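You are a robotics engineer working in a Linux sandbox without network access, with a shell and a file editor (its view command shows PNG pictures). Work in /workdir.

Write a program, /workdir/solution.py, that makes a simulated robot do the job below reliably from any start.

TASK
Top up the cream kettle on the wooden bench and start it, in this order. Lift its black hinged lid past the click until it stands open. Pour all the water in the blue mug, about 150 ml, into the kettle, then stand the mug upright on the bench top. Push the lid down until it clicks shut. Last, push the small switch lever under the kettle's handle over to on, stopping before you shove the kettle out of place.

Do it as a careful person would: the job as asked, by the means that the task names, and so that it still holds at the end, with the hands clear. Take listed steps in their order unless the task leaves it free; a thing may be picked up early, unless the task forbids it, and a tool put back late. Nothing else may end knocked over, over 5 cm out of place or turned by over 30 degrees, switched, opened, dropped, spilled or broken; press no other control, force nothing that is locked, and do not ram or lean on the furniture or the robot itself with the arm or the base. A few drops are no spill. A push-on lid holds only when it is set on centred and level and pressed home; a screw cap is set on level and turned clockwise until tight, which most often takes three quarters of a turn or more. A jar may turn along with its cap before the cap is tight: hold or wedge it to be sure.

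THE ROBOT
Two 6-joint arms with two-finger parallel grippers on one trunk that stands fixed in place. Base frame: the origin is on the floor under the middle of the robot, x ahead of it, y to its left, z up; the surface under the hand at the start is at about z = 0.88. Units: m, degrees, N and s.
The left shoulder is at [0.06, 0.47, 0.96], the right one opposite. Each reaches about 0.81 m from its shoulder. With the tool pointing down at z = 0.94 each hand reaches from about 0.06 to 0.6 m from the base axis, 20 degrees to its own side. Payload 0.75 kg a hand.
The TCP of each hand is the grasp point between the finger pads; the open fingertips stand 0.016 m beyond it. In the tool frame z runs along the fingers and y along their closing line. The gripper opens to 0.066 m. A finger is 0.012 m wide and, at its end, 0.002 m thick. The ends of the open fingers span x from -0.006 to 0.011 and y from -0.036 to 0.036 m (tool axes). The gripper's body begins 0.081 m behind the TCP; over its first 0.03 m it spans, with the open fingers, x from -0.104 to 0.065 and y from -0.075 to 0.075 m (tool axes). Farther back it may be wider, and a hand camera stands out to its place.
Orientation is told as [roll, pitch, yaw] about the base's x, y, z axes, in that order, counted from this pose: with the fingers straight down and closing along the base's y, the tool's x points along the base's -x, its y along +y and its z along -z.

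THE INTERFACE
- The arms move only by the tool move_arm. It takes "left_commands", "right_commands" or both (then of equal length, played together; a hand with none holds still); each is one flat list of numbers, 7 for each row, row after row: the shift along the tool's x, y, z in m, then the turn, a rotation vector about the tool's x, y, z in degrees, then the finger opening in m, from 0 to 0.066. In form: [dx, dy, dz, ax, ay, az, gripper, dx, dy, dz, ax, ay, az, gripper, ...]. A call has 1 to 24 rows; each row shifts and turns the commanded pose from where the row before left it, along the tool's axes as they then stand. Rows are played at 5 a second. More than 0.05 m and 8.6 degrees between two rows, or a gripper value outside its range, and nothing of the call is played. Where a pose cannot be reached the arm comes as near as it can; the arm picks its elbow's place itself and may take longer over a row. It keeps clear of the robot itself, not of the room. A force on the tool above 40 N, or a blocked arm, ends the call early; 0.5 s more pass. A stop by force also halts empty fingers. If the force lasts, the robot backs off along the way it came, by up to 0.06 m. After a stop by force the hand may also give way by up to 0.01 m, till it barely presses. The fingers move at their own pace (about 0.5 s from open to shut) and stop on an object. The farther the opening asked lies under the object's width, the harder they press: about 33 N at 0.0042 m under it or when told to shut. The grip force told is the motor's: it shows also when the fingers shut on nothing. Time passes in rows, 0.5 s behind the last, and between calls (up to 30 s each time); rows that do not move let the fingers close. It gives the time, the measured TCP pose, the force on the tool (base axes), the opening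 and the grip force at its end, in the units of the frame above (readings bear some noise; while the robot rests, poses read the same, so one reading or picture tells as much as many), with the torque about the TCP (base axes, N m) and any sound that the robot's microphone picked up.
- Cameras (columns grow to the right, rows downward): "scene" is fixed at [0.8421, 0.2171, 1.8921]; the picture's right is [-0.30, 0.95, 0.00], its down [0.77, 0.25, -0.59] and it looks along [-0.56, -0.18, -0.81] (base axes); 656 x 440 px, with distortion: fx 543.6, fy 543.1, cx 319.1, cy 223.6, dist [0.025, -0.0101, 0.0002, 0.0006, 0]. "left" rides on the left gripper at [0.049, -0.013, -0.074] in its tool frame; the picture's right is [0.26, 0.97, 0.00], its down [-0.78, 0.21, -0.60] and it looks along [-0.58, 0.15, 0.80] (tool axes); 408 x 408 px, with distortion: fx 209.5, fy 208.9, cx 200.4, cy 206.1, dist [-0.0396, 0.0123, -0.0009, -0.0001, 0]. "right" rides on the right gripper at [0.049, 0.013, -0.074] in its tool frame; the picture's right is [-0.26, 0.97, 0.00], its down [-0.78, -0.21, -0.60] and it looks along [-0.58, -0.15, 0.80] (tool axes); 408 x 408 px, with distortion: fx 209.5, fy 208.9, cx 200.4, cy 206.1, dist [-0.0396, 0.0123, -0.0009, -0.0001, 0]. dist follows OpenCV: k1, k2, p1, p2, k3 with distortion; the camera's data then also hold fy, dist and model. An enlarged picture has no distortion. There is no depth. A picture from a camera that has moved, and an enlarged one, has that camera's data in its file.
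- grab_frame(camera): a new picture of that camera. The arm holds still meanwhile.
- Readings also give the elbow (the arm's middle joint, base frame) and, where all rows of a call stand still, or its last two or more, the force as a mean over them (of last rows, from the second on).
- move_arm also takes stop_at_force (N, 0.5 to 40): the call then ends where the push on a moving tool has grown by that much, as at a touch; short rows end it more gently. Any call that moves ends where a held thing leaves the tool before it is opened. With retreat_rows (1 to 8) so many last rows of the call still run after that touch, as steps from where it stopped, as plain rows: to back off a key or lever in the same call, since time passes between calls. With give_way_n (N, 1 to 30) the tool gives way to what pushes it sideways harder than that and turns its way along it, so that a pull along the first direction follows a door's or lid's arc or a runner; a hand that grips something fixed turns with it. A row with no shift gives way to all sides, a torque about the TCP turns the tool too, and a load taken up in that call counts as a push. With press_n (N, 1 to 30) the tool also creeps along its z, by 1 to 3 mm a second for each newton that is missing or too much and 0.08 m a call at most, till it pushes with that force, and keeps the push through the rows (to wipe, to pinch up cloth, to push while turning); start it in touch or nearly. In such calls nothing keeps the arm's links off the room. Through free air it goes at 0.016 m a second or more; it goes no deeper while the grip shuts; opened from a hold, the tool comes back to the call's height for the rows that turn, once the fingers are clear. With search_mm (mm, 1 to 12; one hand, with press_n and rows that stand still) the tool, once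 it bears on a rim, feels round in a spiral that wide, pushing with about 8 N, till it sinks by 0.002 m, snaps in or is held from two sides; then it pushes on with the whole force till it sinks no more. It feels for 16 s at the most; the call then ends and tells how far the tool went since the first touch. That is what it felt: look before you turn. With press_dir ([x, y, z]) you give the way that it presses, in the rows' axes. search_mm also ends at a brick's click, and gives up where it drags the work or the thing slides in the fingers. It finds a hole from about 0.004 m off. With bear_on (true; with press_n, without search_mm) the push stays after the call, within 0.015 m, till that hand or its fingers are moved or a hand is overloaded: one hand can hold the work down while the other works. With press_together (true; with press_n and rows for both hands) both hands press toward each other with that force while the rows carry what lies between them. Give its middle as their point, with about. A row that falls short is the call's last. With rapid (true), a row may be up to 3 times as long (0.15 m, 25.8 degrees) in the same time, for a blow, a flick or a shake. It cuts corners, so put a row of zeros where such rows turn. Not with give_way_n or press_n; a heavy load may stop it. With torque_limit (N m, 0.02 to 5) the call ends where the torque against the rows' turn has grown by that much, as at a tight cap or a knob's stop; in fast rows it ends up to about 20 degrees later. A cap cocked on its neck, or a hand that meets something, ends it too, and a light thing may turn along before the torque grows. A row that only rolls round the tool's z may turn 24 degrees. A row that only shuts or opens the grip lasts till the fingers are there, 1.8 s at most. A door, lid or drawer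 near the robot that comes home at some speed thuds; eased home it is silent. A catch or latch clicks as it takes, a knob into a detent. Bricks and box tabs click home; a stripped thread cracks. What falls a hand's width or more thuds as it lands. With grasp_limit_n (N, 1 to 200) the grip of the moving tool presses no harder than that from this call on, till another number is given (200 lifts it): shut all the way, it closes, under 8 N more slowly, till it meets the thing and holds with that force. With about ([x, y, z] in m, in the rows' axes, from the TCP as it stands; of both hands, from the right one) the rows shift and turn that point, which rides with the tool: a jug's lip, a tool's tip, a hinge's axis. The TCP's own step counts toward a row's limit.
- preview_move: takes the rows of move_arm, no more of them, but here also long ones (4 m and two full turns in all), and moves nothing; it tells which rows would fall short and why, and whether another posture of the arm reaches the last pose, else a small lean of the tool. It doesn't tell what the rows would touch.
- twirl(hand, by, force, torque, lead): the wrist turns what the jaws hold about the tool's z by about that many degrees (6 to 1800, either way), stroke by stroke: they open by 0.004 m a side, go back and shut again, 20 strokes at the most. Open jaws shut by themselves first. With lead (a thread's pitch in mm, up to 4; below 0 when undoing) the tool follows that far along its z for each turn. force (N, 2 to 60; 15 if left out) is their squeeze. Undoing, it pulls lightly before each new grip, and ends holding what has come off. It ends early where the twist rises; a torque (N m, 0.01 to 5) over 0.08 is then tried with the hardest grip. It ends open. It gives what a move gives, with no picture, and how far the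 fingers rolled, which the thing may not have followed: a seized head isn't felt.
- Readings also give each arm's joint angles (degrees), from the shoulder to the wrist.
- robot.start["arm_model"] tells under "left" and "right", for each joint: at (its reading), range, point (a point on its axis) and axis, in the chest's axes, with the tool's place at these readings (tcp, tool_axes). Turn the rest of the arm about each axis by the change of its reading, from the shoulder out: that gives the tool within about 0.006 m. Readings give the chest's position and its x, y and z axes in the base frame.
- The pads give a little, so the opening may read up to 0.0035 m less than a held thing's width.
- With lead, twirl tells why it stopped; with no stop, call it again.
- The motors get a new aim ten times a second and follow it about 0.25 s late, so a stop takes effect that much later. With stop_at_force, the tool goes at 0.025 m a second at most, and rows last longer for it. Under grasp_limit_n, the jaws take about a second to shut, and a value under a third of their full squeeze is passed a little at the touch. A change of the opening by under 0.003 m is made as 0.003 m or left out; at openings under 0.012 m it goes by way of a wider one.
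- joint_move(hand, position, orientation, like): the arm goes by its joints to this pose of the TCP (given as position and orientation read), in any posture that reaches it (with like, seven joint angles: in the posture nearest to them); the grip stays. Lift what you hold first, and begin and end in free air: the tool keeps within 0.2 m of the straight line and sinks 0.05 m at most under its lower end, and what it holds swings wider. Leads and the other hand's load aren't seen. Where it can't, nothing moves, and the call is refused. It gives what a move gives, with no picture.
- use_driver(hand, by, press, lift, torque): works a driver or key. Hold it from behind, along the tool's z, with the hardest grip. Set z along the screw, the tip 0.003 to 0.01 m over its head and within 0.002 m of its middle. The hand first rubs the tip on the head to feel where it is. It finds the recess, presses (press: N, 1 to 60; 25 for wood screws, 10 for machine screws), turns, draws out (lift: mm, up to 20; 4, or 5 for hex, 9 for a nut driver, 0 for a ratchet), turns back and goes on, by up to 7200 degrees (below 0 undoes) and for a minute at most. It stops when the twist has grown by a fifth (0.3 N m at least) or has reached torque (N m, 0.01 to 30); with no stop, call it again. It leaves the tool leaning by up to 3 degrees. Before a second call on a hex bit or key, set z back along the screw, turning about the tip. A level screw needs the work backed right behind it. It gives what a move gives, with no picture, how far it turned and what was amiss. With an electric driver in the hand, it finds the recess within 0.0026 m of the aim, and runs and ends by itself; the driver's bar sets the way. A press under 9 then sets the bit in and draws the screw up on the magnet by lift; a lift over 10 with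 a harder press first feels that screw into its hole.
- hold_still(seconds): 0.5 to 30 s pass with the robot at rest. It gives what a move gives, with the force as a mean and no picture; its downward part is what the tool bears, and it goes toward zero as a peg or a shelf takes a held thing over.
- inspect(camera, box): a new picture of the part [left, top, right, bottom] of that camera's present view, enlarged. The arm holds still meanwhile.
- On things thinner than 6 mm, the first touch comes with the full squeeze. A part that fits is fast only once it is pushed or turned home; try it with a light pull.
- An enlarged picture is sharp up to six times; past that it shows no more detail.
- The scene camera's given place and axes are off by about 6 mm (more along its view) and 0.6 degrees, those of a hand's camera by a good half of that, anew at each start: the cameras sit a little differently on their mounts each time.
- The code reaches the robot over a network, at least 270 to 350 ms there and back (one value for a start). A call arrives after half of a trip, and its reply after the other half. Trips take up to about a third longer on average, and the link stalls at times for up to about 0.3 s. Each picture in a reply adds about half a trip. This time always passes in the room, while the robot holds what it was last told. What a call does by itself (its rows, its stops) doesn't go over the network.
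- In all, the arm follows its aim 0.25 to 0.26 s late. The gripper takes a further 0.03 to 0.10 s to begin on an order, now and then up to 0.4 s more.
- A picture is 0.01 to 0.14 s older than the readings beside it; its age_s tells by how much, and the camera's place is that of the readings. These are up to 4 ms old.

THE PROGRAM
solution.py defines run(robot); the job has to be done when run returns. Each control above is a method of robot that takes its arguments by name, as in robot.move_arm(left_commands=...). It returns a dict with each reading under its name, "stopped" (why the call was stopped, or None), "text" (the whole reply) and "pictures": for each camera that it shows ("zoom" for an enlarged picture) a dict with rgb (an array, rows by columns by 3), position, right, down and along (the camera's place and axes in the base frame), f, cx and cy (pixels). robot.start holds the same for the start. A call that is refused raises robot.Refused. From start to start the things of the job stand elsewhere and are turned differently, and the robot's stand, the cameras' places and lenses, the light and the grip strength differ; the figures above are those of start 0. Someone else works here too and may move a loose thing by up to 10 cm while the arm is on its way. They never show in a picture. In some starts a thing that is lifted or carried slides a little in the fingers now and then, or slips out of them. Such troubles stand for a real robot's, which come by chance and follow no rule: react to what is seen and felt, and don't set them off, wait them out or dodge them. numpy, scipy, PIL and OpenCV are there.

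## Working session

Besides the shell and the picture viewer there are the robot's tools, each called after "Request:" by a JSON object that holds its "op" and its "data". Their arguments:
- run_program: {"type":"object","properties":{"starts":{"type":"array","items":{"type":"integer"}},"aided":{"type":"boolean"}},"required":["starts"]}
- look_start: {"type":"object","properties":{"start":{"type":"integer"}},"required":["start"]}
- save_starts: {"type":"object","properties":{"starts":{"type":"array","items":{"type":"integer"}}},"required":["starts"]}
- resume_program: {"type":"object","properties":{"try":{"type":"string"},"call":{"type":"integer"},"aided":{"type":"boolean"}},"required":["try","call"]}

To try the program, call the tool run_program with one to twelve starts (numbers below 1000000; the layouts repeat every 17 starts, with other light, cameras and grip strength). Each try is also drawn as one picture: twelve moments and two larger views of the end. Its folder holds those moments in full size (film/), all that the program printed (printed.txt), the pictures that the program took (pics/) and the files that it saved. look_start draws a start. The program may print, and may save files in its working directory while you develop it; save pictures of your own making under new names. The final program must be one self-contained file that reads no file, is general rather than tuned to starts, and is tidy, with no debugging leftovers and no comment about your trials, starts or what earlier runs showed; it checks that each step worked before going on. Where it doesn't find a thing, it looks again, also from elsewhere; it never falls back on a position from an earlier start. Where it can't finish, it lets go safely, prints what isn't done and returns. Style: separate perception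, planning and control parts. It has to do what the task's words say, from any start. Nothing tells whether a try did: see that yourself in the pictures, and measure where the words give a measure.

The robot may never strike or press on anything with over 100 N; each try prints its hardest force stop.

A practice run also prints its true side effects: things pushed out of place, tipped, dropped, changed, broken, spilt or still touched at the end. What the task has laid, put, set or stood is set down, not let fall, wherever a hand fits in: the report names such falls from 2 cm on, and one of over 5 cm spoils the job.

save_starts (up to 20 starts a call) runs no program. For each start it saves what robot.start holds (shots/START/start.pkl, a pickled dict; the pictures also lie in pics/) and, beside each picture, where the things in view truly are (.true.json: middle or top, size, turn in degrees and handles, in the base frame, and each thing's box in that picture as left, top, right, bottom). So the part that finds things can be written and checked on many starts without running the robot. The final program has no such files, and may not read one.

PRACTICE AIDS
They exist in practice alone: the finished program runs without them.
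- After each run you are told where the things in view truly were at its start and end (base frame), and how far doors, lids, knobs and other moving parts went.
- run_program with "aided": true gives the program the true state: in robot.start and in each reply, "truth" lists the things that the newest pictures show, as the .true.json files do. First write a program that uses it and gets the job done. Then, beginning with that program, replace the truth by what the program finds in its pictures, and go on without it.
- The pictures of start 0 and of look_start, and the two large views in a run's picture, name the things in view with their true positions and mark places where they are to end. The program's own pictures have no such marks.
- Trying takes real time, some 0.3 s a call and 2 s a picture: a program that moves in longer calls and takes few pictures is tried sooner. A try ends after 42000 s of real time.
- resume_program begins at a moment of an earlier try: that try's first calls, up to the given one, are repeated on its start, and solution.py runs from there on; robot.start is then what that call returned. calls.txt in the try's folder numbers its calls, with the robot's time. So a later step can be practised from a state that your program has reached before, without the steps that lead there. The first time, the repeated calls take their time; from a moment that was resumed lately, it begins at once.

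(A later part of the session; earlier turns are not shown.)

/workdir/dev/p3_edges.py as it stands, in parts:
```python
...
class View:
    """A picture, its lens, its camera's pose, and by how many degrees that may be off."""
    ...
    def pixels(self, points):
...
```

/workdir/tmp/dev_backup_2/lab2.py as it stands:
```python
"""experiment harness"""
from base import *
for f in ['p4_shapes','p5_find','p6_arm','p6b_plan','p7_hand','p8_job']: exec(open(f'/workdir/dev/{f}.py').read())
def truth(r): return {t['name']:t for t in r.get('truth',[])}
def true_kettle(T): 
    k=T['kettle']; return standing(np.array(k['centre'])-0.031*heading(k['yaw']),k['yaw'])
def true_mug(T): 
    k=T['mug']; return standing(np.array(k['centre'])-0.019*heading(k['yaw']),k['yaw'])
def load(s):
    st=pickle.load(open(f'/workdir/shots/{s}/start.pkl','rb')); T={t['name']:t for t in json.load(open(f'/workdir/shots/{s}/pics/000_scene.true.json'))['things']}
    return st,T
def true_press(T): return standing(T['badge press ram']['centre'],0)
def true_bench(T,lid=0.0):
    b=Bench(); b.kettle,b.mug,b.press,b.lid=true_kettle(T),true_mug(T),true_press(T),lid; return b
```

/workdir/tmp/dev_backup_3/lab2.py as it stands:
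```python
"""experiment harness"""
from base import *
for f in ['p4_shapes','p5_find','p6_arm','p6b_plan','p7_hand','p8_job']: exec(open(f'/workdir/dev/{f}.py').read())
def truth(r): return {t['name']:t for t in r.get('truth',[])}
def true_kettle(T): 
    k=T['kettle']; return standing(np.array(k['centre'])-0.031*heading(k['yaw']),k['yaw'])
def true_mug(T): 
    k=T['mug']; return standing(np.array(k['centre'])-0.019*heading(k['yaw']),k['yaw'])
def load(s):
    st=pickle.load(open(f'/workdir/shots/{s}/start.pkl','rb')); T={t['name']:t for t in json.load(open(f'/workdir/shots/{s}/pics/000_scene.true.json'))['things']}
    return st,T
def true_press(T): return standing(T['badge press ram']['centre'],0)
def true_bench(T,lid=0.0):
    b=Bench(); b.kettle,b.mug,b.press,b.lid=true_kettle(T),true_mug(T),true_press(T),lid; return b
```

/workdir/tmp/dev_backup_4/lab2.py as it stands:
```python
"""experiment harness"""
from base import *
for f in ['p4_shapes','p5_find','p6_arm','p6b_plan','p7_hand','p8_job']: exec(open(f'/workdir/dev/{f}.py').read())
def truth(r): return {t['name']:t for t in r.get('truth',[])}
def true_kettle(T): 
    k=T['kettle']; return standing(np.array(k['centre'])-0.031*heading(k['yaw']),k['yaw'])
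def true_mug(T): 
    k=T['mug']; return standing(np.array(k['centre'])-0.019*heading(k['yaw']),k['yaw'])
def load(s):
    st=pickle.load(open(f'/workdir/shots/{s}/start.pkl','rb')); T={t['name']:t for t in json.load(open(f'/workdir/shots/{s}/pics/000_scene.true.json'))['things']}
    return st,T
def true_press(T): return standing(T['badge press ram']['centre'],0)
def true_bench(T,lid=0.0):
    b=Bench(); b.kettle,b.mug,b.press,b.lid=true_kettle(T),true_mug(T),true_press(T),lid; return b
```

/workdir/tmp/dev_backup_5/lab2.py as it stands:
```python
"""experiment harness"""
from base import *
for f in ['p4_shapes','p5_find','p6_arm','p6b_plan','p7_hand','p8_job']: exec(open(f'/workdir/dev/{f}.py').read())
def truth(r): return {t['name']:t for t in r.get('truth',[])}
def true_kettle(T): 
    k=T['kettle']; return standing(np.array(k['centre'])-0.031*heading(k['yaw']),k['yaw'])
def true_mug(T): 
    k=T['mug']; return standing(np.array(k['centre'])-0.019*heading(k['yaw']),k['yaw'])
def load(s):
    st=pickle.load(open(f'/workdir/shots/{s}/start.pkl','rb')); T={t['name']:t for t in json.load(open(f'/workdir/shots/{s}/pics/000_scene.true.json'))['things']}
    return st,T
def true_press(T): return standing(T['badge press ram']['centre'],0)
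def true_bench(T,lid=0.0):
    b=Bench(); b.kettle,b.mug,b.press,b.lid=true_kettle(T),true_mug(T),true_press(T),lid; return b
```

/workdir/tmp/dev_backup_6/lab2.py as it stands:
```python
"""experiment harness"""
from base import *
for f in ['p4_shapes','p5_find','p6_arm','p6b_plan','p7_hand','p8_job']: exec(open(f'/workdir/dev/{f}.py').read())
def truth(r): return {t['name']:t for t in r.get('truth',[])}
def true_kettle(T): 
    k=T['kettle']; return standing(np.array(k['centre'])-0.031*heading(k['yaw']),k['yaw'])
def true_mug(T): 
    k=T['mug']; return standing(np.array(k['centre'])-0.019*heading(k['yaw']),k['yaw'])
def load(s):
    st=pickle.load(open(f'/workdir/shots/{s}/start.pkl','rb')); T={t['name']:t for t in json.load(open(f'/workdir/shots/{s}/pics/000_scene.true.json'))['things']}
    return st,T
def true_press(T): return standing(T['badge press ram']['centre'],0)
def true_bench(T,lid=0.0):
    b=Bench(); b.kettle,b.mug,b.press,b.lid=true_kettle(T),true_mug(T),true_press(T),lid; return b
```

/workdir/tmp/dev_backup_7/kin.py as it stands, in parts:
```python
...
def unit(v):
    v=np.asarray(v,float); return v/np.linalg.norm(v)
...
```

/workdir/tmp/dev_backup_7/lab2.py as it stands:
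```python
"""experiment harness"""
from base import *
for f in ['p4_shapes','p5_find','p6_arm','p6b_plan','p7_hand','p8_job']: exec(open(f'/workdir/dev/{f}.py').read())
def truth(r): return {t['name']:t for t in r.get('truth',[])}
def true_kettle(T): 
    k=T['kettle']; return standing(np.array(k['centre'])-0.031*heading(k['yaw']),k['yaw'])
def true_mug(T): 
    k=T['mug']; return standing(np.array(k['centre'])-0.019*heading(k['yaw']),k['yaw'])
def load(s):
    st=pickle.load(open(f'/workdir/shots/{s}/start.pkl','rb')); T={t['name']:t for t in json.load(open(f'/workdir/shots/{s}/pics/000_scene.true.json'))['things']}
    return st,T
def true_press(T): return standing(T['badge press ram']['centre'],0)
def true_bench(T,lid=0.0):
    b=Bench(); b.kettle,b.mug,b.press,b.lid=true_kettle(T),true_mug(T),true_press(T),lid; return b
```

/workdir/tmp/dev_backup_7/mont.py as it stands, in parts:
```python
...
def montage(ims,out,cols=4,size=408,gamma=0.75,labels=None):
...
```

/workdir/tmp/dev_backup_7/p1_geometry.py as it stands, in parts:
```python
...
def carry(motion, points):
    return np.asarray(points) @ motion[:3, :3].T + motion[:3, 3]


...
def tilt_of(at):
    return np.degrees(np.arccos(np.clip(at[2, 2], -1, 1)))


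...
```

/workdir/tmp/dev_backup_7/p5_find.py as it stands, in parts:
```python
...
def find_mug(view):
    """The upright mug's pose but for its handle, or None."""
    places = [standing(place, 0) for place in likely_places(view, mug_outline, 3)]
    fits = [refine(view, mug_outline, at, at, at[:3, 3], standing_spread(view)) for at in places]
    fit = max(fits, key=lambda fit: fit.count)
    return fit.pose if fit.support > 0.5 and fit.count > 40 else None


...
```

Request:
{"op": "run_program", "data": {"starts": [1029,1030,1031,1032,1033,1034,1035,1036], "aided": false}}

```text
start 1029: the program ran to its end; ended at 197 s after 112 calls; force stops 0; side effects: none; picture: runs/041_start1029/film.png
truly, at the start (base frame, m): kettle lid middle [0.403, 0.003, 1.095], turned to -0.0 degrees (shut 0.0, open 82.0); mug middle [0.51, -0.246, 0.927], turned -68.0 degrees; kettle middle [0.404, 0.031, 0.994], turned 90.0 degrees; merchandise bench top [0.615, -0.45, 0.88], turned -90.0 degrees; kettle switch middle [0.501, 0.055, 0.918], turned to -0.0 degrees (shut 0.0, open 14.0); heat press heat knob middle [0.4, 0.377, 0.932], turned to 0.0 degrees (shut 0.0, open 270.0); heat press power switch middle [0.406, 0.327, 0.934], turned to -12.0 degrees (shut -12.0, open 12.0); badge blank middle [0.304, -0.58, 0.882], turned -90.0 degrees; badge press ram middle [0.565, -0.4, 1.027], slid to -0.0 (shut 0.0, open 0.078); badge blank middle [0.394, -0.58, 0.882], turned -90.0 degrees; heat press lid middle [0.579, 0.6, 1.217], turned to 55.0 degrees (shut -1.0, open 55.0); badge press lever middle [0.621, -0.4, 1.255], turned to -0.0 degrees (shut 0.0, open 60.0); badge blank middle [0.484, -0.58, 0.882], turned -90.0 degrees
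truly, at the end (base frame, m): kettle lid middle [0.402, 0.005, 1.095], turned to -0.0 degrees (shut 0.0, open 82.0); mug middle [0.508, -0.244, 0.927], turned -70.0 degrees; kettle middle [0.404, 0.033, 0.994], turned 87.0 degrees; merchandise bench top [0.615, -0.45, 0.88], turned -90.0 degrees; kettle switch middle [0.501, 0.052, 0.909], turned to 14.0 degrees (shut 0.0, open 14.0); kettle base middle [0.404, 0.0, 0.891], turned 90.0 degrees; badge press ram middle [0.565, -0.4, 1.027], slid to -0.0 (shut 0.0, open 0.078)
truly, parts that move: kettle lid turns from 0 (shut) to 82 (open) degrees: -0 at the start, -0 to 82 on the way, -0 at the end; kettle switch turns from 0 (shut) to 14 (open) degrees: -0 at the start, -0 to 14 on the way, 14 at the end; heat press heat knob turns from 0 (shut) to 270 (open) degrees: 0 at the start, 0 to 0 on the way, 0 at the end; heat press power switch turns from -12 (shut) to 12 (open) degrees: -12 at the start, -12 to -12 on the way, -12 at the end; badge press ram slides from 0 (shut) to 78 (open) mm: -0 at the start, -0 to -0 on the way, -0 at the end; heat press lid turns from -1 (shut) to 55 (open) degrees: 55 at the start, 55 to 55 on the way, 55 at the end; badge press lever turns from 0 (shut) to 60 (open) degrees: -0 at the start, -0 to -0 on the way, -0 at the end
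Done.

start 1030: the program ran to its end; ended at 195 s after 109 calls; force stops 0; side effects: none; picture: runs/041_start1030/film.png
truly, at the start (base frame, m): kettle lid middle [0.449, -0.019, 1.095], turned to -0.0 degrees (shut 0.0, open 82.0); mug middle [0.378, -0.323, 0.927], turned 154.0 degrees; kettle middle [0.45, 0.009, 0.994], turned 90.0 degrees; merchandise bench top [0.615, -0.4, 0.88], turned -90.0 degrees; kettle switch middle [0.547, 0.033, 0.918], turned to -0.0 degrees (shut 0.0, open 14.0); heat press heat knob middle [0.4, 0.427, 0.932], turned to 0.0 degrees (shut 0.0, open 270.0); badge blank middle [0.35, -0.602, 0.882], turned -90.0 degrees; badge press ram middle [0.565, -0.35, 1.027], slid to -0.0 (shut 0.0, open 0.078); heat press lid middle [0.579, 0.65, 1.217], turned to 55.0 degrees (shut -1.0, open 55.0); badge blank middle [0.44, -0.602, 0.882], turned -90.0 degrees; badge press lever middle [0.621, -0.35, 1.255], turned to -0.0 degrees (shut 0.0, open 60.0); badge blank middle [0.53, -0.602, 0.882], turned -90.0 degrees
truly, at the end (base frame, m): kettle lid middle [0.449, -0.018, 1.095], turned to -0.0 degrees (shut 0.0, open 82.0); mug middle [0.378, -0.322, 0.927], turned 154.0 degrees; kettle middle [0.451, 0.01, 0.994], turned 86.0 degrees; merchandise bench top [0.615, -0.4, 0.88], turned -90.0 degrees; kettle switch middle [0.548, 0.026, 0.909], turned to 14.0 degrees (shut 0.0, open 14.0); badge press ram middle [0.565, -0.35, 1.027], slid to -0.0 (shut 0.0, open 0.078); kettle base middle [0.45, -0.022, 0.891], turned 90.0 degrees; badge press lever middle [0.621, -0.35, 1.255], turned to -0.0 degrees (shut 0.0, open 60.0); heat press power switch middle [0.406, 0.377, 0.934], turned to -12.0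 degrees (shut -12.0, open 12.0)
truly, parts that move: kettle lid turns from 0 (shut) to 82 (open) degrees: -0 at the start, -0 to 82 on the way, -0 at the end; kettle switch turns from 0 (shut) to 14 (open) degrees: -0 at the start, -0 to 14 on the way, 14 at the end; heat press heat knob turns from 0 (shut) to 270 (open) degrees: 0 at the start, 0 to 0 on the way, 0 at the end; badge press ram slides from 0 (shut) to 78 (open) mm: -0 at the start, -0 to -0 on the way, -0 at the end; heat press lid turns from -1 (shut) to 55 (open) degrees: 55 at the start, 55 to 55 on the way, 55 at the end; badge press lever turns from 0 (shut) to 60 (open) degrees: -0 at the start, -0 to -0 on the way, -0 at the end; heat press power switch turns from -12 (shut) to 12 (open) degrees: -12 at the start, -12 to -12 on the way, -12 at the end
Done.

start 1031: the program ran to its end; ended at 204 s after 110 calls; force stops 0; side effects: none; picture: runs/041_start1031/film.png
truly, at the start (base frame, m): kettle lid middle [0.504, -0.047, 1.095], turned to -0.0 degrees (shut 0.0, open 82.0); mug middle [0.362, -0.275, 0.927], turned -89.0 degrees; kettle middle [0.505, -0.019, 0.994], turned 90.0 degrees; merchandise bench top [0.565, -0.5, 0.88], turned -90.0 degrees; kettle switch middle [0.602, 0.005, 0.918], turned to -0.0 degrees (shut 0.0, open 14.0); heat press lid middle [0.529, 0.55, 1.217], turned to 55.0 degrees (shut -1.0, open 55.0); badge press ram middle [0.515, -0.45, 1.027], slid to -0.0 (shut 0.0, open 0.078); heat press heat knob middle [0.35, 0.327, 0.932], turned to 0.0 degrees (shut 0.0, open 270.0); badge press lever middle [0.571, -0.45, 1.255], turned to -0.0 degrees (shut 0.0, open 60.0); heat press power switch middle [0.356, 0.277, 0.934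], turned to -12.0 degrees (shut -12.0, open 12.0); badge blank middle [0.405, -0.63, 0.882], turned -90.0 degrees; badge blank middle [0.495, -0.63, 0.882], turned -90.0 degrees; badge blank middle [0.585, -0.63, 0.882], turned -90.0 degrees
truly, at the end (base frame, m): kettle lid middle [0.5, -0.045, 1.095], turned to -0.0 degrees (shut 0.0, open 82.0); mug middle [0.362, -0.278, 0.927], turned -93.0 degrees; kettle middle [0.503, -0.017, 0.994], turned 86.0 degrees; merchandise bench top [0.565, -0.5, 0.88], turned -90.0 degrees; kettle switch middle [0.6, -0.001, 0.909], turned to 14.0 degrees (shut 0.0, open 14.0); heat press power switch middle [0.356, 0.277, 0.934], turned to -12.0 degrees (shut -12.0, open 12.0); heat press heat knob middle [0.35, 0.327, 0.932], turned to 0.0 degrees (shut 0.0, open 270.0); badge press lever middle [0.571, -0.45, 1.255], turned to -0.0 degrees (shut 0.0, open 60.0); kettle base middle [0.505, -0.05, 0.891], turned 90.0 degrees; badge press ram middle [0.515, -0.45, 1.027], slid to -0.0 (shut 0.0, open 0.078)
truly, parts that move: kettle lid turns from 0 (shut) to 82 (open) degrees: -0 at the start, -0 to 82 on the way, -0 at the end; kettle switch turns from 0 (shut) to 14 (open) degrees: -0 at the start, -0 to 14 on the way, 14 at the end; heat press lid turns from -1 (shut) to 55 (open) degrees: 55 at the start, 55 to 55 on the way, 55 at the end; badge press ram slides from 0 (shut) to 78 (open) mm: -0 at the start, -0 to -0 on the way, -0 at the end; heat press heat knob turns from 0 (shut) to 270 (open) degrees: 0 at the start, 0 to 0 on the way, 0 at the end; badge press lever turns from 0 (shut) to 60 (open) degrees: -0 at the start, -0 to -0 on the way, -0 at the end; heat press power switch turns from -12 (shut)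 to 12 (open) degrees: -12 at the start, -12 to -12 on the way, -12 at the end
Done.

start 1032: the program ran to its end; ended at 199 s after 110 calls; force stops 0; side effects: none; picture: runs/041_start1032/film.png
truly, at the start (base frame, m): kettle lid middle [0.499, -0.001, 1.095], turned to -0.0 degrees (shut 0.0, open 82.0); mug middle [0.401, -0.192, 0.927], turned -127.0 degrees; kettle middle [0.5, 0.026, 0.994], turned 90.0 degrees; merchandise bench top [0.665, -0.5, 0.88], turned -90.0 degrees; kettle switch middle [0.597, 0.05, 0.918], turned to -0.0 degrees (shut 0.0, open 14.0); badge blank middle [0.4, -0.585, 0.882], turned -90.0 degrees; badge press ram middle [0.615, -0.45, 1.027], slid to -0.0 (shut 0.0, open 0.078); heat press lid middle [0.629, 0.55, 1.217], turned to 55.0 degrees (shut -1.0, open 55.0); badge blank middle [0.49, -0.585, 0.882], turned -90.0 degrees; badge press lever middle [0.671, -0.45, 1.255], turned to -0.0 degrees (shut 0.0, open 60.0); badge blank middle [0.58, -0.585, 0.882], turned -90.0 degrees
truly, at the end (base frame, m): kettle lid middle [0.499, -0.002, 1.095], turned to -0.0 degrees (shut 0.0, open 82.0); mug middle [0.401, -0.194, 0.927], turned -134.0 degrees; kettle middle [0.5, 0.026, 0.994], turned 88.0 degrees; merchandise bench top [0.665, -0.5, 0.88], turned -90.0 degrees; kettle switch middle [0.597, 0.045, 0.909], turned to 14.0 degrees (shut 0.0, open 14.0); heat press power switch middle [0.456, 0.277, 0.934], turned to -12.0 degrees (shut -12.0, open 12.0); heat press heat knob middle [0.45, 0.327, 0.932], turned to 0.0 degrees (shut 0.0, open 270.0); kettle base middle [0.5, -0.005, 0.891], turned 90.0 degrees
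truly, parts that move: kettle lid turns from 0 (shut) to 82 (open) degrees: -0 at the start, -0 to 82 on the way, -0 at the end; kettle switch turns from 0 (shut) to 14 (open) degrees: -0 at the start, -0 to 14 on the way, 14 at the end; badge press ram slides from 0 (shut) to 78 (open) mm: -0 at the start, -0 to -0 on the way, -0 at the end; heat press lid turns from -1 (shut) to 55 (open) degrees: 55 at the start, 55 to 55 on the way, 55 at the end; badge press lever turns from 0 (shut) to 60 (open) degrees: -0 at the start, -0 to -0 on the way, -0 at the end; heat press power switch turns from -12 (shut) to 12 (open) degrees: -12 at the start, -12 to -12 on the way, -12 at the end; heat press heat knob turns from 0 (shut) to 270 (open) degrees: 0 at the start, 0 to 0 on the way, 0 at the end
Done.

start 1033: the program ran to its end; ended at 198 s after 111 calls; force stops 0; side effects: none; picture: runs/041_start1033/film.png
truly, at the start (base frame, m): kettle lid middle [0.449, 0.024, 1.095], turned to -0.0 degrees (shut 0.0, open 82.0); mug middle [0.38, -0.275, 0.927], turned 29.0 degrees; kettle middle [0.45, 0.052, 0.994], turned 90.0 degrees; merchandise bench top [0.615, -0.25, 0.88], turned -90.0 degrees; kettle switch middle [0.547, 0.076, 0.918], turned to -0.0 degrees (shut 0.0, open 14.0); heat press power switch middle [0.406, 0.527, 0.934], turned to -12.0 degrees (shut -12.0, open 12.0); heat press heat knob middle [0.4, 0.577, 0.932], turned to 0.0 degrees (shut 0.0, open 270.0); badge blank middle [0.35, -0.559, 0.882], turned -90.0 degrees; badge blank middle [0.44, -0.559, 0.882], turned -90.0 degrees; badge blank middle [0.53, -0.559, 0.882], turned -90.0 degrees; badge press ram middle [0.565, -0.2, 1.027], slid to -0.0 (shut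 0.0, open 0.078); heat press lid middle [0.579, 0.8, 1.217], turned to 55.0 degrees (shut -1.0, open 55.0); badge press lever middle [0.621, -0.2, 1.255], turned to -0.0 degrees (shut 0.0, open 60.0)
truly, at the end (base frame, m): kettle lid middle [0.449, 0.024, 1.095], turned to -0.0 degrees (shut 0.0, open 82.0); mug middle [0.384, -0.276, 0.927], turned 18.0 degrees; kettle middle [0.451, 0.052, 0.994], turned 88.0 degrees; merchandise bench top [0.615, -0.25, 0.88], turned -90.0 degrees; kettle switch middle [0.547, 0.073, 0.909], turned to 14.0 degrees (shut 0.0, open 14.0); badge press ram middle [0.565, -0.2, 1.027], slid to -0.0 (shut 0.0, open 0.078); badge press lever middle [0.621, -0.2, 1.255], turned to -0.0 degrees (shut 0.0, open 60.0); kettle base middle [0.45, 0.021, 0.891], turned 90.0 degrees
truly, parts that move: kettle lid turns from 0 (shut) to 82 (open) degrees: -0 at the start, -0 to 82 on the way, -0 at the end; kettle switch turns from 0 (shut) to 14 (open) degrees: -0 at the start, -0 to 14 on the way, 14 at the end; heat press power switch turns from -12 (shut) to 12 (open) degrees: -12 at the start, -12 to -12 on the way, -12 at the end; heat press heat knob turns from 0 (shut) to 270 (open) degrees: 0 at the start, 0 to 0 on the way, 0 at the end; badge press ram slides from 0 (shut) to 78 (open) mm: -0 at the start, -0 to -0 on the way, -0 at the end; heat press lid turns from -1 (shut) to 55 (open) degrees: 55 at the start, 55 to 55 on the way, 55 at the end; badge press lever turns from 0 (shut) to 60 (open) degrees: -0 at the start, -0 to -0 on the way, -0 at the end
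Done.

start 1034: the program ran to its end; ended at 199 s after 114 calls; force stops 0; side effects: none; picture: runs/041_start1034/film.png
truly, at the start (base frame, m): kettle lid middle [0.501, 0.003, 1.095], turned to -0.0 degrees (shut 0.0, open 82.0); mug middle [0.579, -0.194, 0.927], turned -95.0 degrees; kettle middle [0.502, 0.031, 0.994], turned 90.0 degrees; merchandise bench top [0.615, -0.45, 0.88], turned -90.0 degrees; kettle switch middle [0.599, 0.055, 0.918], turned to -0.0 degrees (shut 0.0, open 14.0); heat press heat knob middle [0.4, 0.377, 0.932], turned to 0.0 degrees (shut 0.0, open 270.0); heat press power switch middle [0.406, 0.327, 0.934], turned to -12.0 degrees (shut -12.0, open 12.0); badge press ram middle [0.565, -0.4, 1.027], slid to -0.0 (shut 0.0, open 0.078); heat press lid middle [0.579, 0.6, 1.217], turned to 55.0 degrees (shut -1.0, open 55.0); badge blank middle [0.402, -0.58, 0.882], turned -90.0 degrees; badge press lever middle [0.621, -0.4, 1.255], turned to -0.0 degrees (shut 0.0, open 60.0); badge blank middle [0.492, -0.58, 0.882], turned -90.0 degrees; badge blank middle [0.582, -0.58, 0.882], turned -90.0 degrees
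truly, at the end (base frame, m): kettle lid middle [0.496, 0.004, 1.095], turned to -0.0 degrees (shut 0.0, open 82.0); mug middle [0.58, -0.199, 0.927], turned -93.0 degrees; kettle middle [0.497, 0.032, 0.994], turned 89.0 degrees; merchandise bench top [0.615, -0.45, 0.88], turned -90.0 degrees; kettle switch middle [0.593, 0.054, 0.909], turned to 14.0 degrees (shut 0.0, open 14.0); heat press power switch middle [0.406, 0.327, 0.934], turned to -12.0 degrees (shut -12.0, open 12.0); heat press heat knob middle [0.4, 0.377, 0.932], turned to 0.0 degrees (shut 0.0, open 270.0); kettle base middle [0.502, 0.0, 0.891], turned 90.0 degrees; badge press ram middle [0.565, -0.4, 1.027], slid to -0.0 (shut 0.0, open 0.078); badge press lever middle [0.621, -0.4, 1.255], turned to -0.0 degrees (shut 0.0, open 60.0)
truly, parts that move: kettle lid turns from 0 (shut) to 82 (open) degrees: -0 at the start, -0 to 82 on the way, -0 at the end; kettle switch turns from 0 (shut) to 14 (open) degrees: -0 at the start, -0 to 14 on the way, 14 at the end; heat press heat knob turns from 0 (shut) to 270 (open) degrees: 0 at the start, 0 to 0 on the way, 0 at the end; heat press power switch turns from -12 (shut) to 12 (open) degrees: -12 at the start, -12 to -12 on the way, -12 at the end; badge press ram slides from 0 (shut) to 78 (open) mm: -0 at the start, -0 to -0 on the way, -0 at the end; heat press lid turns from -1 (shut) to 55 (open) degrees: 55 at the start, 55 to 55 on the way, 55 at the end; badge press lever turns from 0 (shut) to 60 (open) degrees: -0 at the start, -0 to -0 on the way, -0 at the end
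Done.

start 1035: the program ran to its end; ended at 199 s after 111 calls; force stops 0; side effects: none; picture: runs/041_start1035/film.png
truly, at the start (base frame, m): kettle lid middle [0.449, -0.095, 1.095], turned to -0.0 degrees (shut 0.0, open 82.0); mug middle [0.365, -0.27, 0.927], turned 100.0 degrees; kettle middle [0.45, -0.067, 0.994], turned 90.0 degrees; merchandise bench top [0.615, -0.4, 0.88], turned -90.0 degrees; kettle switch middle [0.547, -0.043, 0.918], turned to -0.0 degrees (shut 0.0, open 14.0); heat press heat knob middle [0.4, 0.427, 0.932], turned to 0.0 degrees (shut 0.0, open 270.0); heat press power switch middle [0.406, 0.377, 0.934], turned to -12.0 degrees (shut -12.0, open 12.0); badge press ram middle [0.565, -0.35, 1.027], slid to -0.0 (shut 0.0, open 0.078); heat press lid middle [0.579, 0.65, 1.217], turned to 55.0 degrees (shut -1.0, open 55.0); badge blank middle [0.35, -0.678, 0.882], turned -90.0 degrees; badge press lever middle [0.621, -0.35, 1.255], turned to -0.0 degrees (shut 0.0, open 60.0); badge blank middle [0.44, -0.678, 0.882], turned -90.0 degrees; badge blank middle [0.53, -0.678, 0.882], turned -90.0 degrees
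truly, at the end (base frame, m): kettle lid middle [0.446, -0.092, 1.095], turned to -0.0 degrees (shut 0.0, open 82.0); mug middle [0.364, -0.274, 0.927], turned 98.0 degrees; kettle middle [0.447, -0.064, 0.994], turned 88.0 degrees; merchandise bench top [0.615, -0.4, 0.88], turned -90.0 degrees; kettle switch middle [0.544, -0.043, 0.909], turned to 14.0 degrees (shut 0.0, open 14.0); kettle base middle [0.45, -0.098, 0.891], turned 90.0 degrees; badge press ram middle [0.565, -0.35, 1.027], slid to -0.0 (shut 0.0, open 0.078); badge press lever middle [0.621, -0.35, 1.255], turned to -0.0 degrees (shut 0.0, open 60.0); heat press power switch middle [0.406, 0.377, 0.934], turned to -12.0 degrees (shut -12.0, open 12.0)
truly, parts that move: kettle lid turns from 0 (shut) to 82 (open) degrees: -0 at the start, -0 to 82 on the way, -0 at the end; kettle switch turns from 0 (shut) to 14 (open) degrees: -0 at the start, -0 to 14 on the way, 14 at the end; heat press heat knob turns from 0 (shut) to 270 (open) degrees: 0 at the start, 0 to 0 on the way, 0 at the end; heat press power switch turns from -12 (shut) to 12 (open) degrees: -12 at the start, -12 to -12 on the way, -12 at the end; badge press ram slides from 0 (shut) to 78 (open) mm: -0 at the start, -0 to -0 on the way, -0 at the end; heat press lid turns from -1 (shut) to 55 (open) degrees: 55 at the start, 55 to 55 on the way, 55 at the end; badge press lever turns from 0 (shut) to 60 (open) degrees: -0 at the start, -0 to -0 on the way, -0 at the end
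Done.

start 1036: the program ran to its end; ended at 218 s after 115 calls; force stops 0; side effects: none; picture: runs/041_start1036/film.png
truly, at the start (base frame, m): kettle lid middle [0.449, -0.028, 1.095], turned to -0.0 degrees (shut 0.0, open 82.0); mug middle [0.546, -0.239, 0.927], turned 83.0 degrees; kettle middle [0.45, 0.0, 0.994], turned 90.0 degrees; merchandise bench top [0.615, -0.45, 0.88], turned -90.0 degrees; kettle switch middle [0.547, 0.024, 0.918], turned to -0.0 degrees (shut 0.0, open 14.0); heat press power switch middle [0.406, 0.327, 0.934], turned to -12.0 degrees (shut -12.0, open 12.0); badge press ram middle [0.565, -0.4, 1.027], slid to -0.0 (shut 0.0, open 0.078); heat press lid middle [0.579, 0.6, 1.217], turned to 55.0 degrees (shut -1.0, open 55.0); badge blank middle [0.35, -0.611, 0.882], turned -90.0 degrees; badge blank middle [0.44, -0.611, 0.882], turned -90.0 degrees; badge press lever middle [0.621, -0.4, 1.255], turned to -0.0 degrees (shut 0.0, open 60.0); badge blank middle [0.53, -0.611, 0.882], turned -90.0 degrees
truly, at the end (base frame, m): kettle lid middle [0.45, -0.027, 1.095], turned to -0.0 degrees (shut 0.0, open 82.0); mug middle [0.544, -0.236, 0.927], turned 85.0 degrees; kettle middle [0.452, 0.001, 0.994], turned 88.0 degrees; merchandise bench top [0.615, -0.45, 0.88], turned -90.0 degrees; kettle switch middle [0.548, 0.021, 0.909], turned to 14.0 degrees (shut 0.0, open 14.0); heat press power switch middle [0.406, 0.327, 0.934], turned to -12.0 degrees (shut -12.0, open 12.0); kettle base middle [0.45, -0.031, 0.891], turned 90.0 degrees; heat press heat knob middle [0.4, 0.377, 0.932], turned to 0.0 degrees (shut 0.0, open 270.0); badge press ram middle [0.565, -0.4, 1.027], slid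 to -0.0 (shut 0.0, open 0.078); badge press lever middle [0.621, -0.4, 1.255], turned to -0.0 degrees (shut 0.0, open 60.0)
truly, parts that move: kettle lid turns from 0 (shut) to 82 (open) degrees: -0 at the start, -0 to 82 on the way, -0 at the end; kettle switch turns from 0 (shut) to 14 (open) degrees: -0 at the start, -0 to 14 on the way, 14 at the end; heat press power switch turns from -12 (shut) to 12 (open) degrees: -12 at the start, -12 to -12 on the way, -12 at the end; badge press ram slides from 0 (shut) to 78 (open) mm: -0 at the start, -0 to -0 on the way, -0 at the end; heat press lid turns from -1 (shut) to 55 (open) degrees: 55 at the start, 55 to 55 on the way, 55 at the end; badge press lever turns from 0 (shut) to 60 (open) degrees: -0 at the start, -0 to -0 on the way, -0 at the end; heat press heat knob turns from 0 (shut) to 270 (open) degrees: 0 at the start, 0 to 0 on the way, 0 at the end
Done.
```

```bash
cd /workdir; cat > dev/vempty.py <<'EOF'
"""mug before/after from the pics of plain runs: vempty.py 040 041"""
from lab2 import *
import glob
def pic(p):
    j=json.load(open(p[:-4]+'.json')); j={k:(np.array(v) if isinstance(v,list) else v) for k,v in j.items()}; j['rgb']=cv2.imread(p)[:,:,::-1].copy(); return j
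ims=[];lab=[]
for d in sorted(sum([glob.glob(f'/workdir/runs/{p}_*') for p in sys.argv[1:]],[])):
    P=[pic(p) for p in sorted(glob.glob(d+'/pics/*_right.png'))[1:]]
    top=[p for p in P if p['position'][2]<1.24 and p['position'][2]>1.17 and abs(-p['along'][2]-np.sin(np.radians(78-36)))<0.3]
    # views from close above: tool dip 78
    sel=[]
    for p in P:
        cam=View(p).camera; R=cam[:3,:3]@np.array([[-0.26,0.97,0],[-0.78,-0.21,-0.6],[-0.58,-0.15,0.8]])
        dip=np.degrees(np.arcsin(np.clip(-unit(R[:,2])[2],-1,1)))
        if abs(dip-78)<5 and 1.17<p['position'][2]<1.26: sel.append(p)
    for p,t in ((sel[0],'before'),(sel[-1],'after')):
        v=View(p); m=find_mug(v); c=v.pixels(carry(m,0.07*Z)).astype(int); r=58
        im=np.pad(p['rgb'],((r,r),(r,r),(0,0)))[c[1]:c[1]+2*r,c[0]:c[0]+2*r]
        ims.append(im); lab.append(d.split('start')[-1]+' '+t+f' {tilt_of(m):.0f}')
montage(ims,'/workdir/tmp/a.png',cols=8,size=190,labels=lab,gamma=0.9)
EOF
cd dev; python3 vempty.py 040 041
```

```text
Traceback (most recent call last):
  File "/workdir/dev/vempty.py", line 16, in <module>
    for p,t in ((sel[0],'before'),(sel[-1],'after')):
                 ~~~^^^
IndexError: list index out of range
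```

View /workdir/tmp/a.png

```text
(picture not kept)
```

```bash
cd /workdir; cat > dev/vempty.py <<'EOF'
"""mug before/after from the pics of plain runs: vempty.py 040 041"""
from lab2 import *
import glob
def pic(p):
    j=json.load(open(p[:-4]+'.json')); j={k:(np.array(v) if isinstance(v,list) else v) for k,v in j.items()}; j['rgb']=cv2.imread(p)[:,:,::-1].copy(); return j
ims=[];lab=[]
for d in sorted(sum([glob.glob(f'/workdir/runs/{p}_*') for p in sys.argv[1:]],[])):
    F=sorted(glob.glob(d+'/pics/*_right.png'))[1:]
    a,b=pic(F[5]),pic(F[-3])
    for p,t in ((a,'before'),(b,'after')):
        v=View(p,error=3); m=find_mug(v); r=62
        if m is None: ims.append(p['rgb']); lab.append(d.split('start')[-1]+' ?'); continue
        c=v.pixels(carry(m,0.07*Z)).astype(int)
        im=np.pad(p['rgb'],((r,r),(r,r),(0,0)))[c[1]:c[1]+2*r,c[0]:c[0]+2*r]
        ims.append(im); lab.append(d.split('start')[-1]+' '+t)
montage(ims,'/workdir/tmp/a.png',cols=8,size=200,labels=lab,gamma=0.9)
EOF
cd dev; python3 vempty.py 040 041
```

```text
(no output)
```

View /workdir/tmp/a.png

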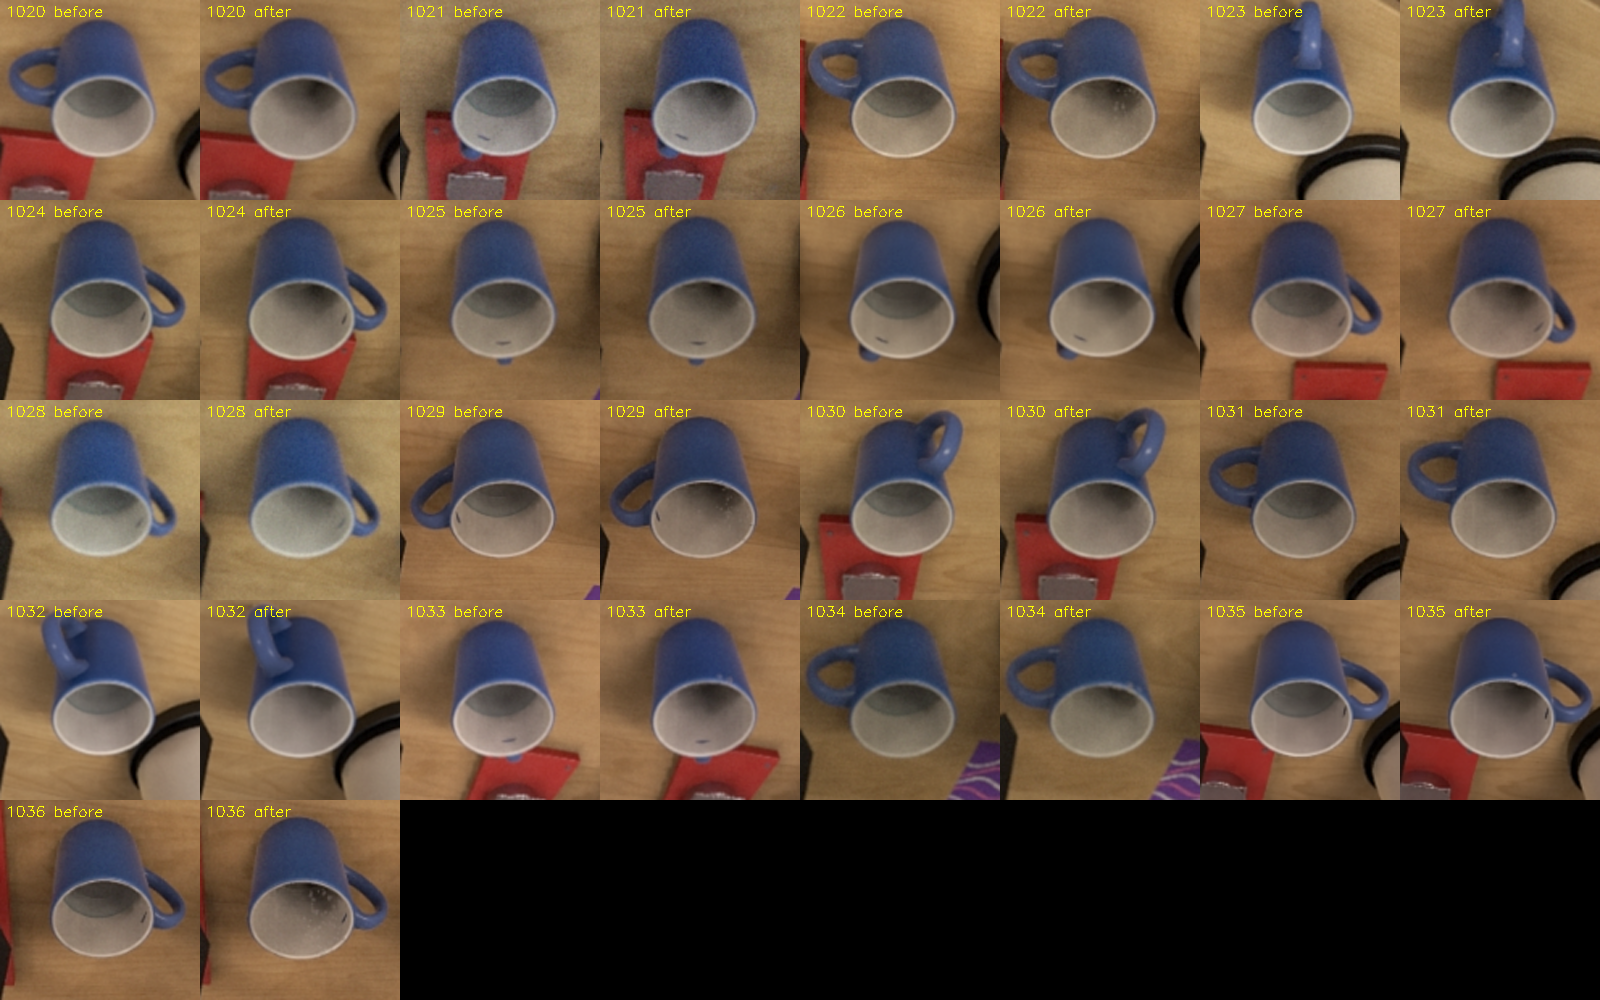

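```bash
cd /workdir; cat > dev/vheld.py <<'EOF'
"""in-hand pictures at the end of the pour: vheld.py 040 041"""
from lab2 import *
import glob
ims=[];lab=[]
for d in sorted(sum([glob.glob(f'/workdir/runs/{p}_*') for p in sys.argv[2:]],[])):
    F=sorted(glob.glob(d+'/pics/*_right.png'))[1:]
    ims.append(cv2.imread(F[int(sys.argv[1])])[:,:,::-1].copy()); lab.append(d.split('start')[-1])
montage(ims,'/workdir/tmp/a.png',cols=6,size=250,labels=lab,gamma=0.8)
EOF
cd dev; python3 vheld.py -6 040 041
```

```text
(no output)
```

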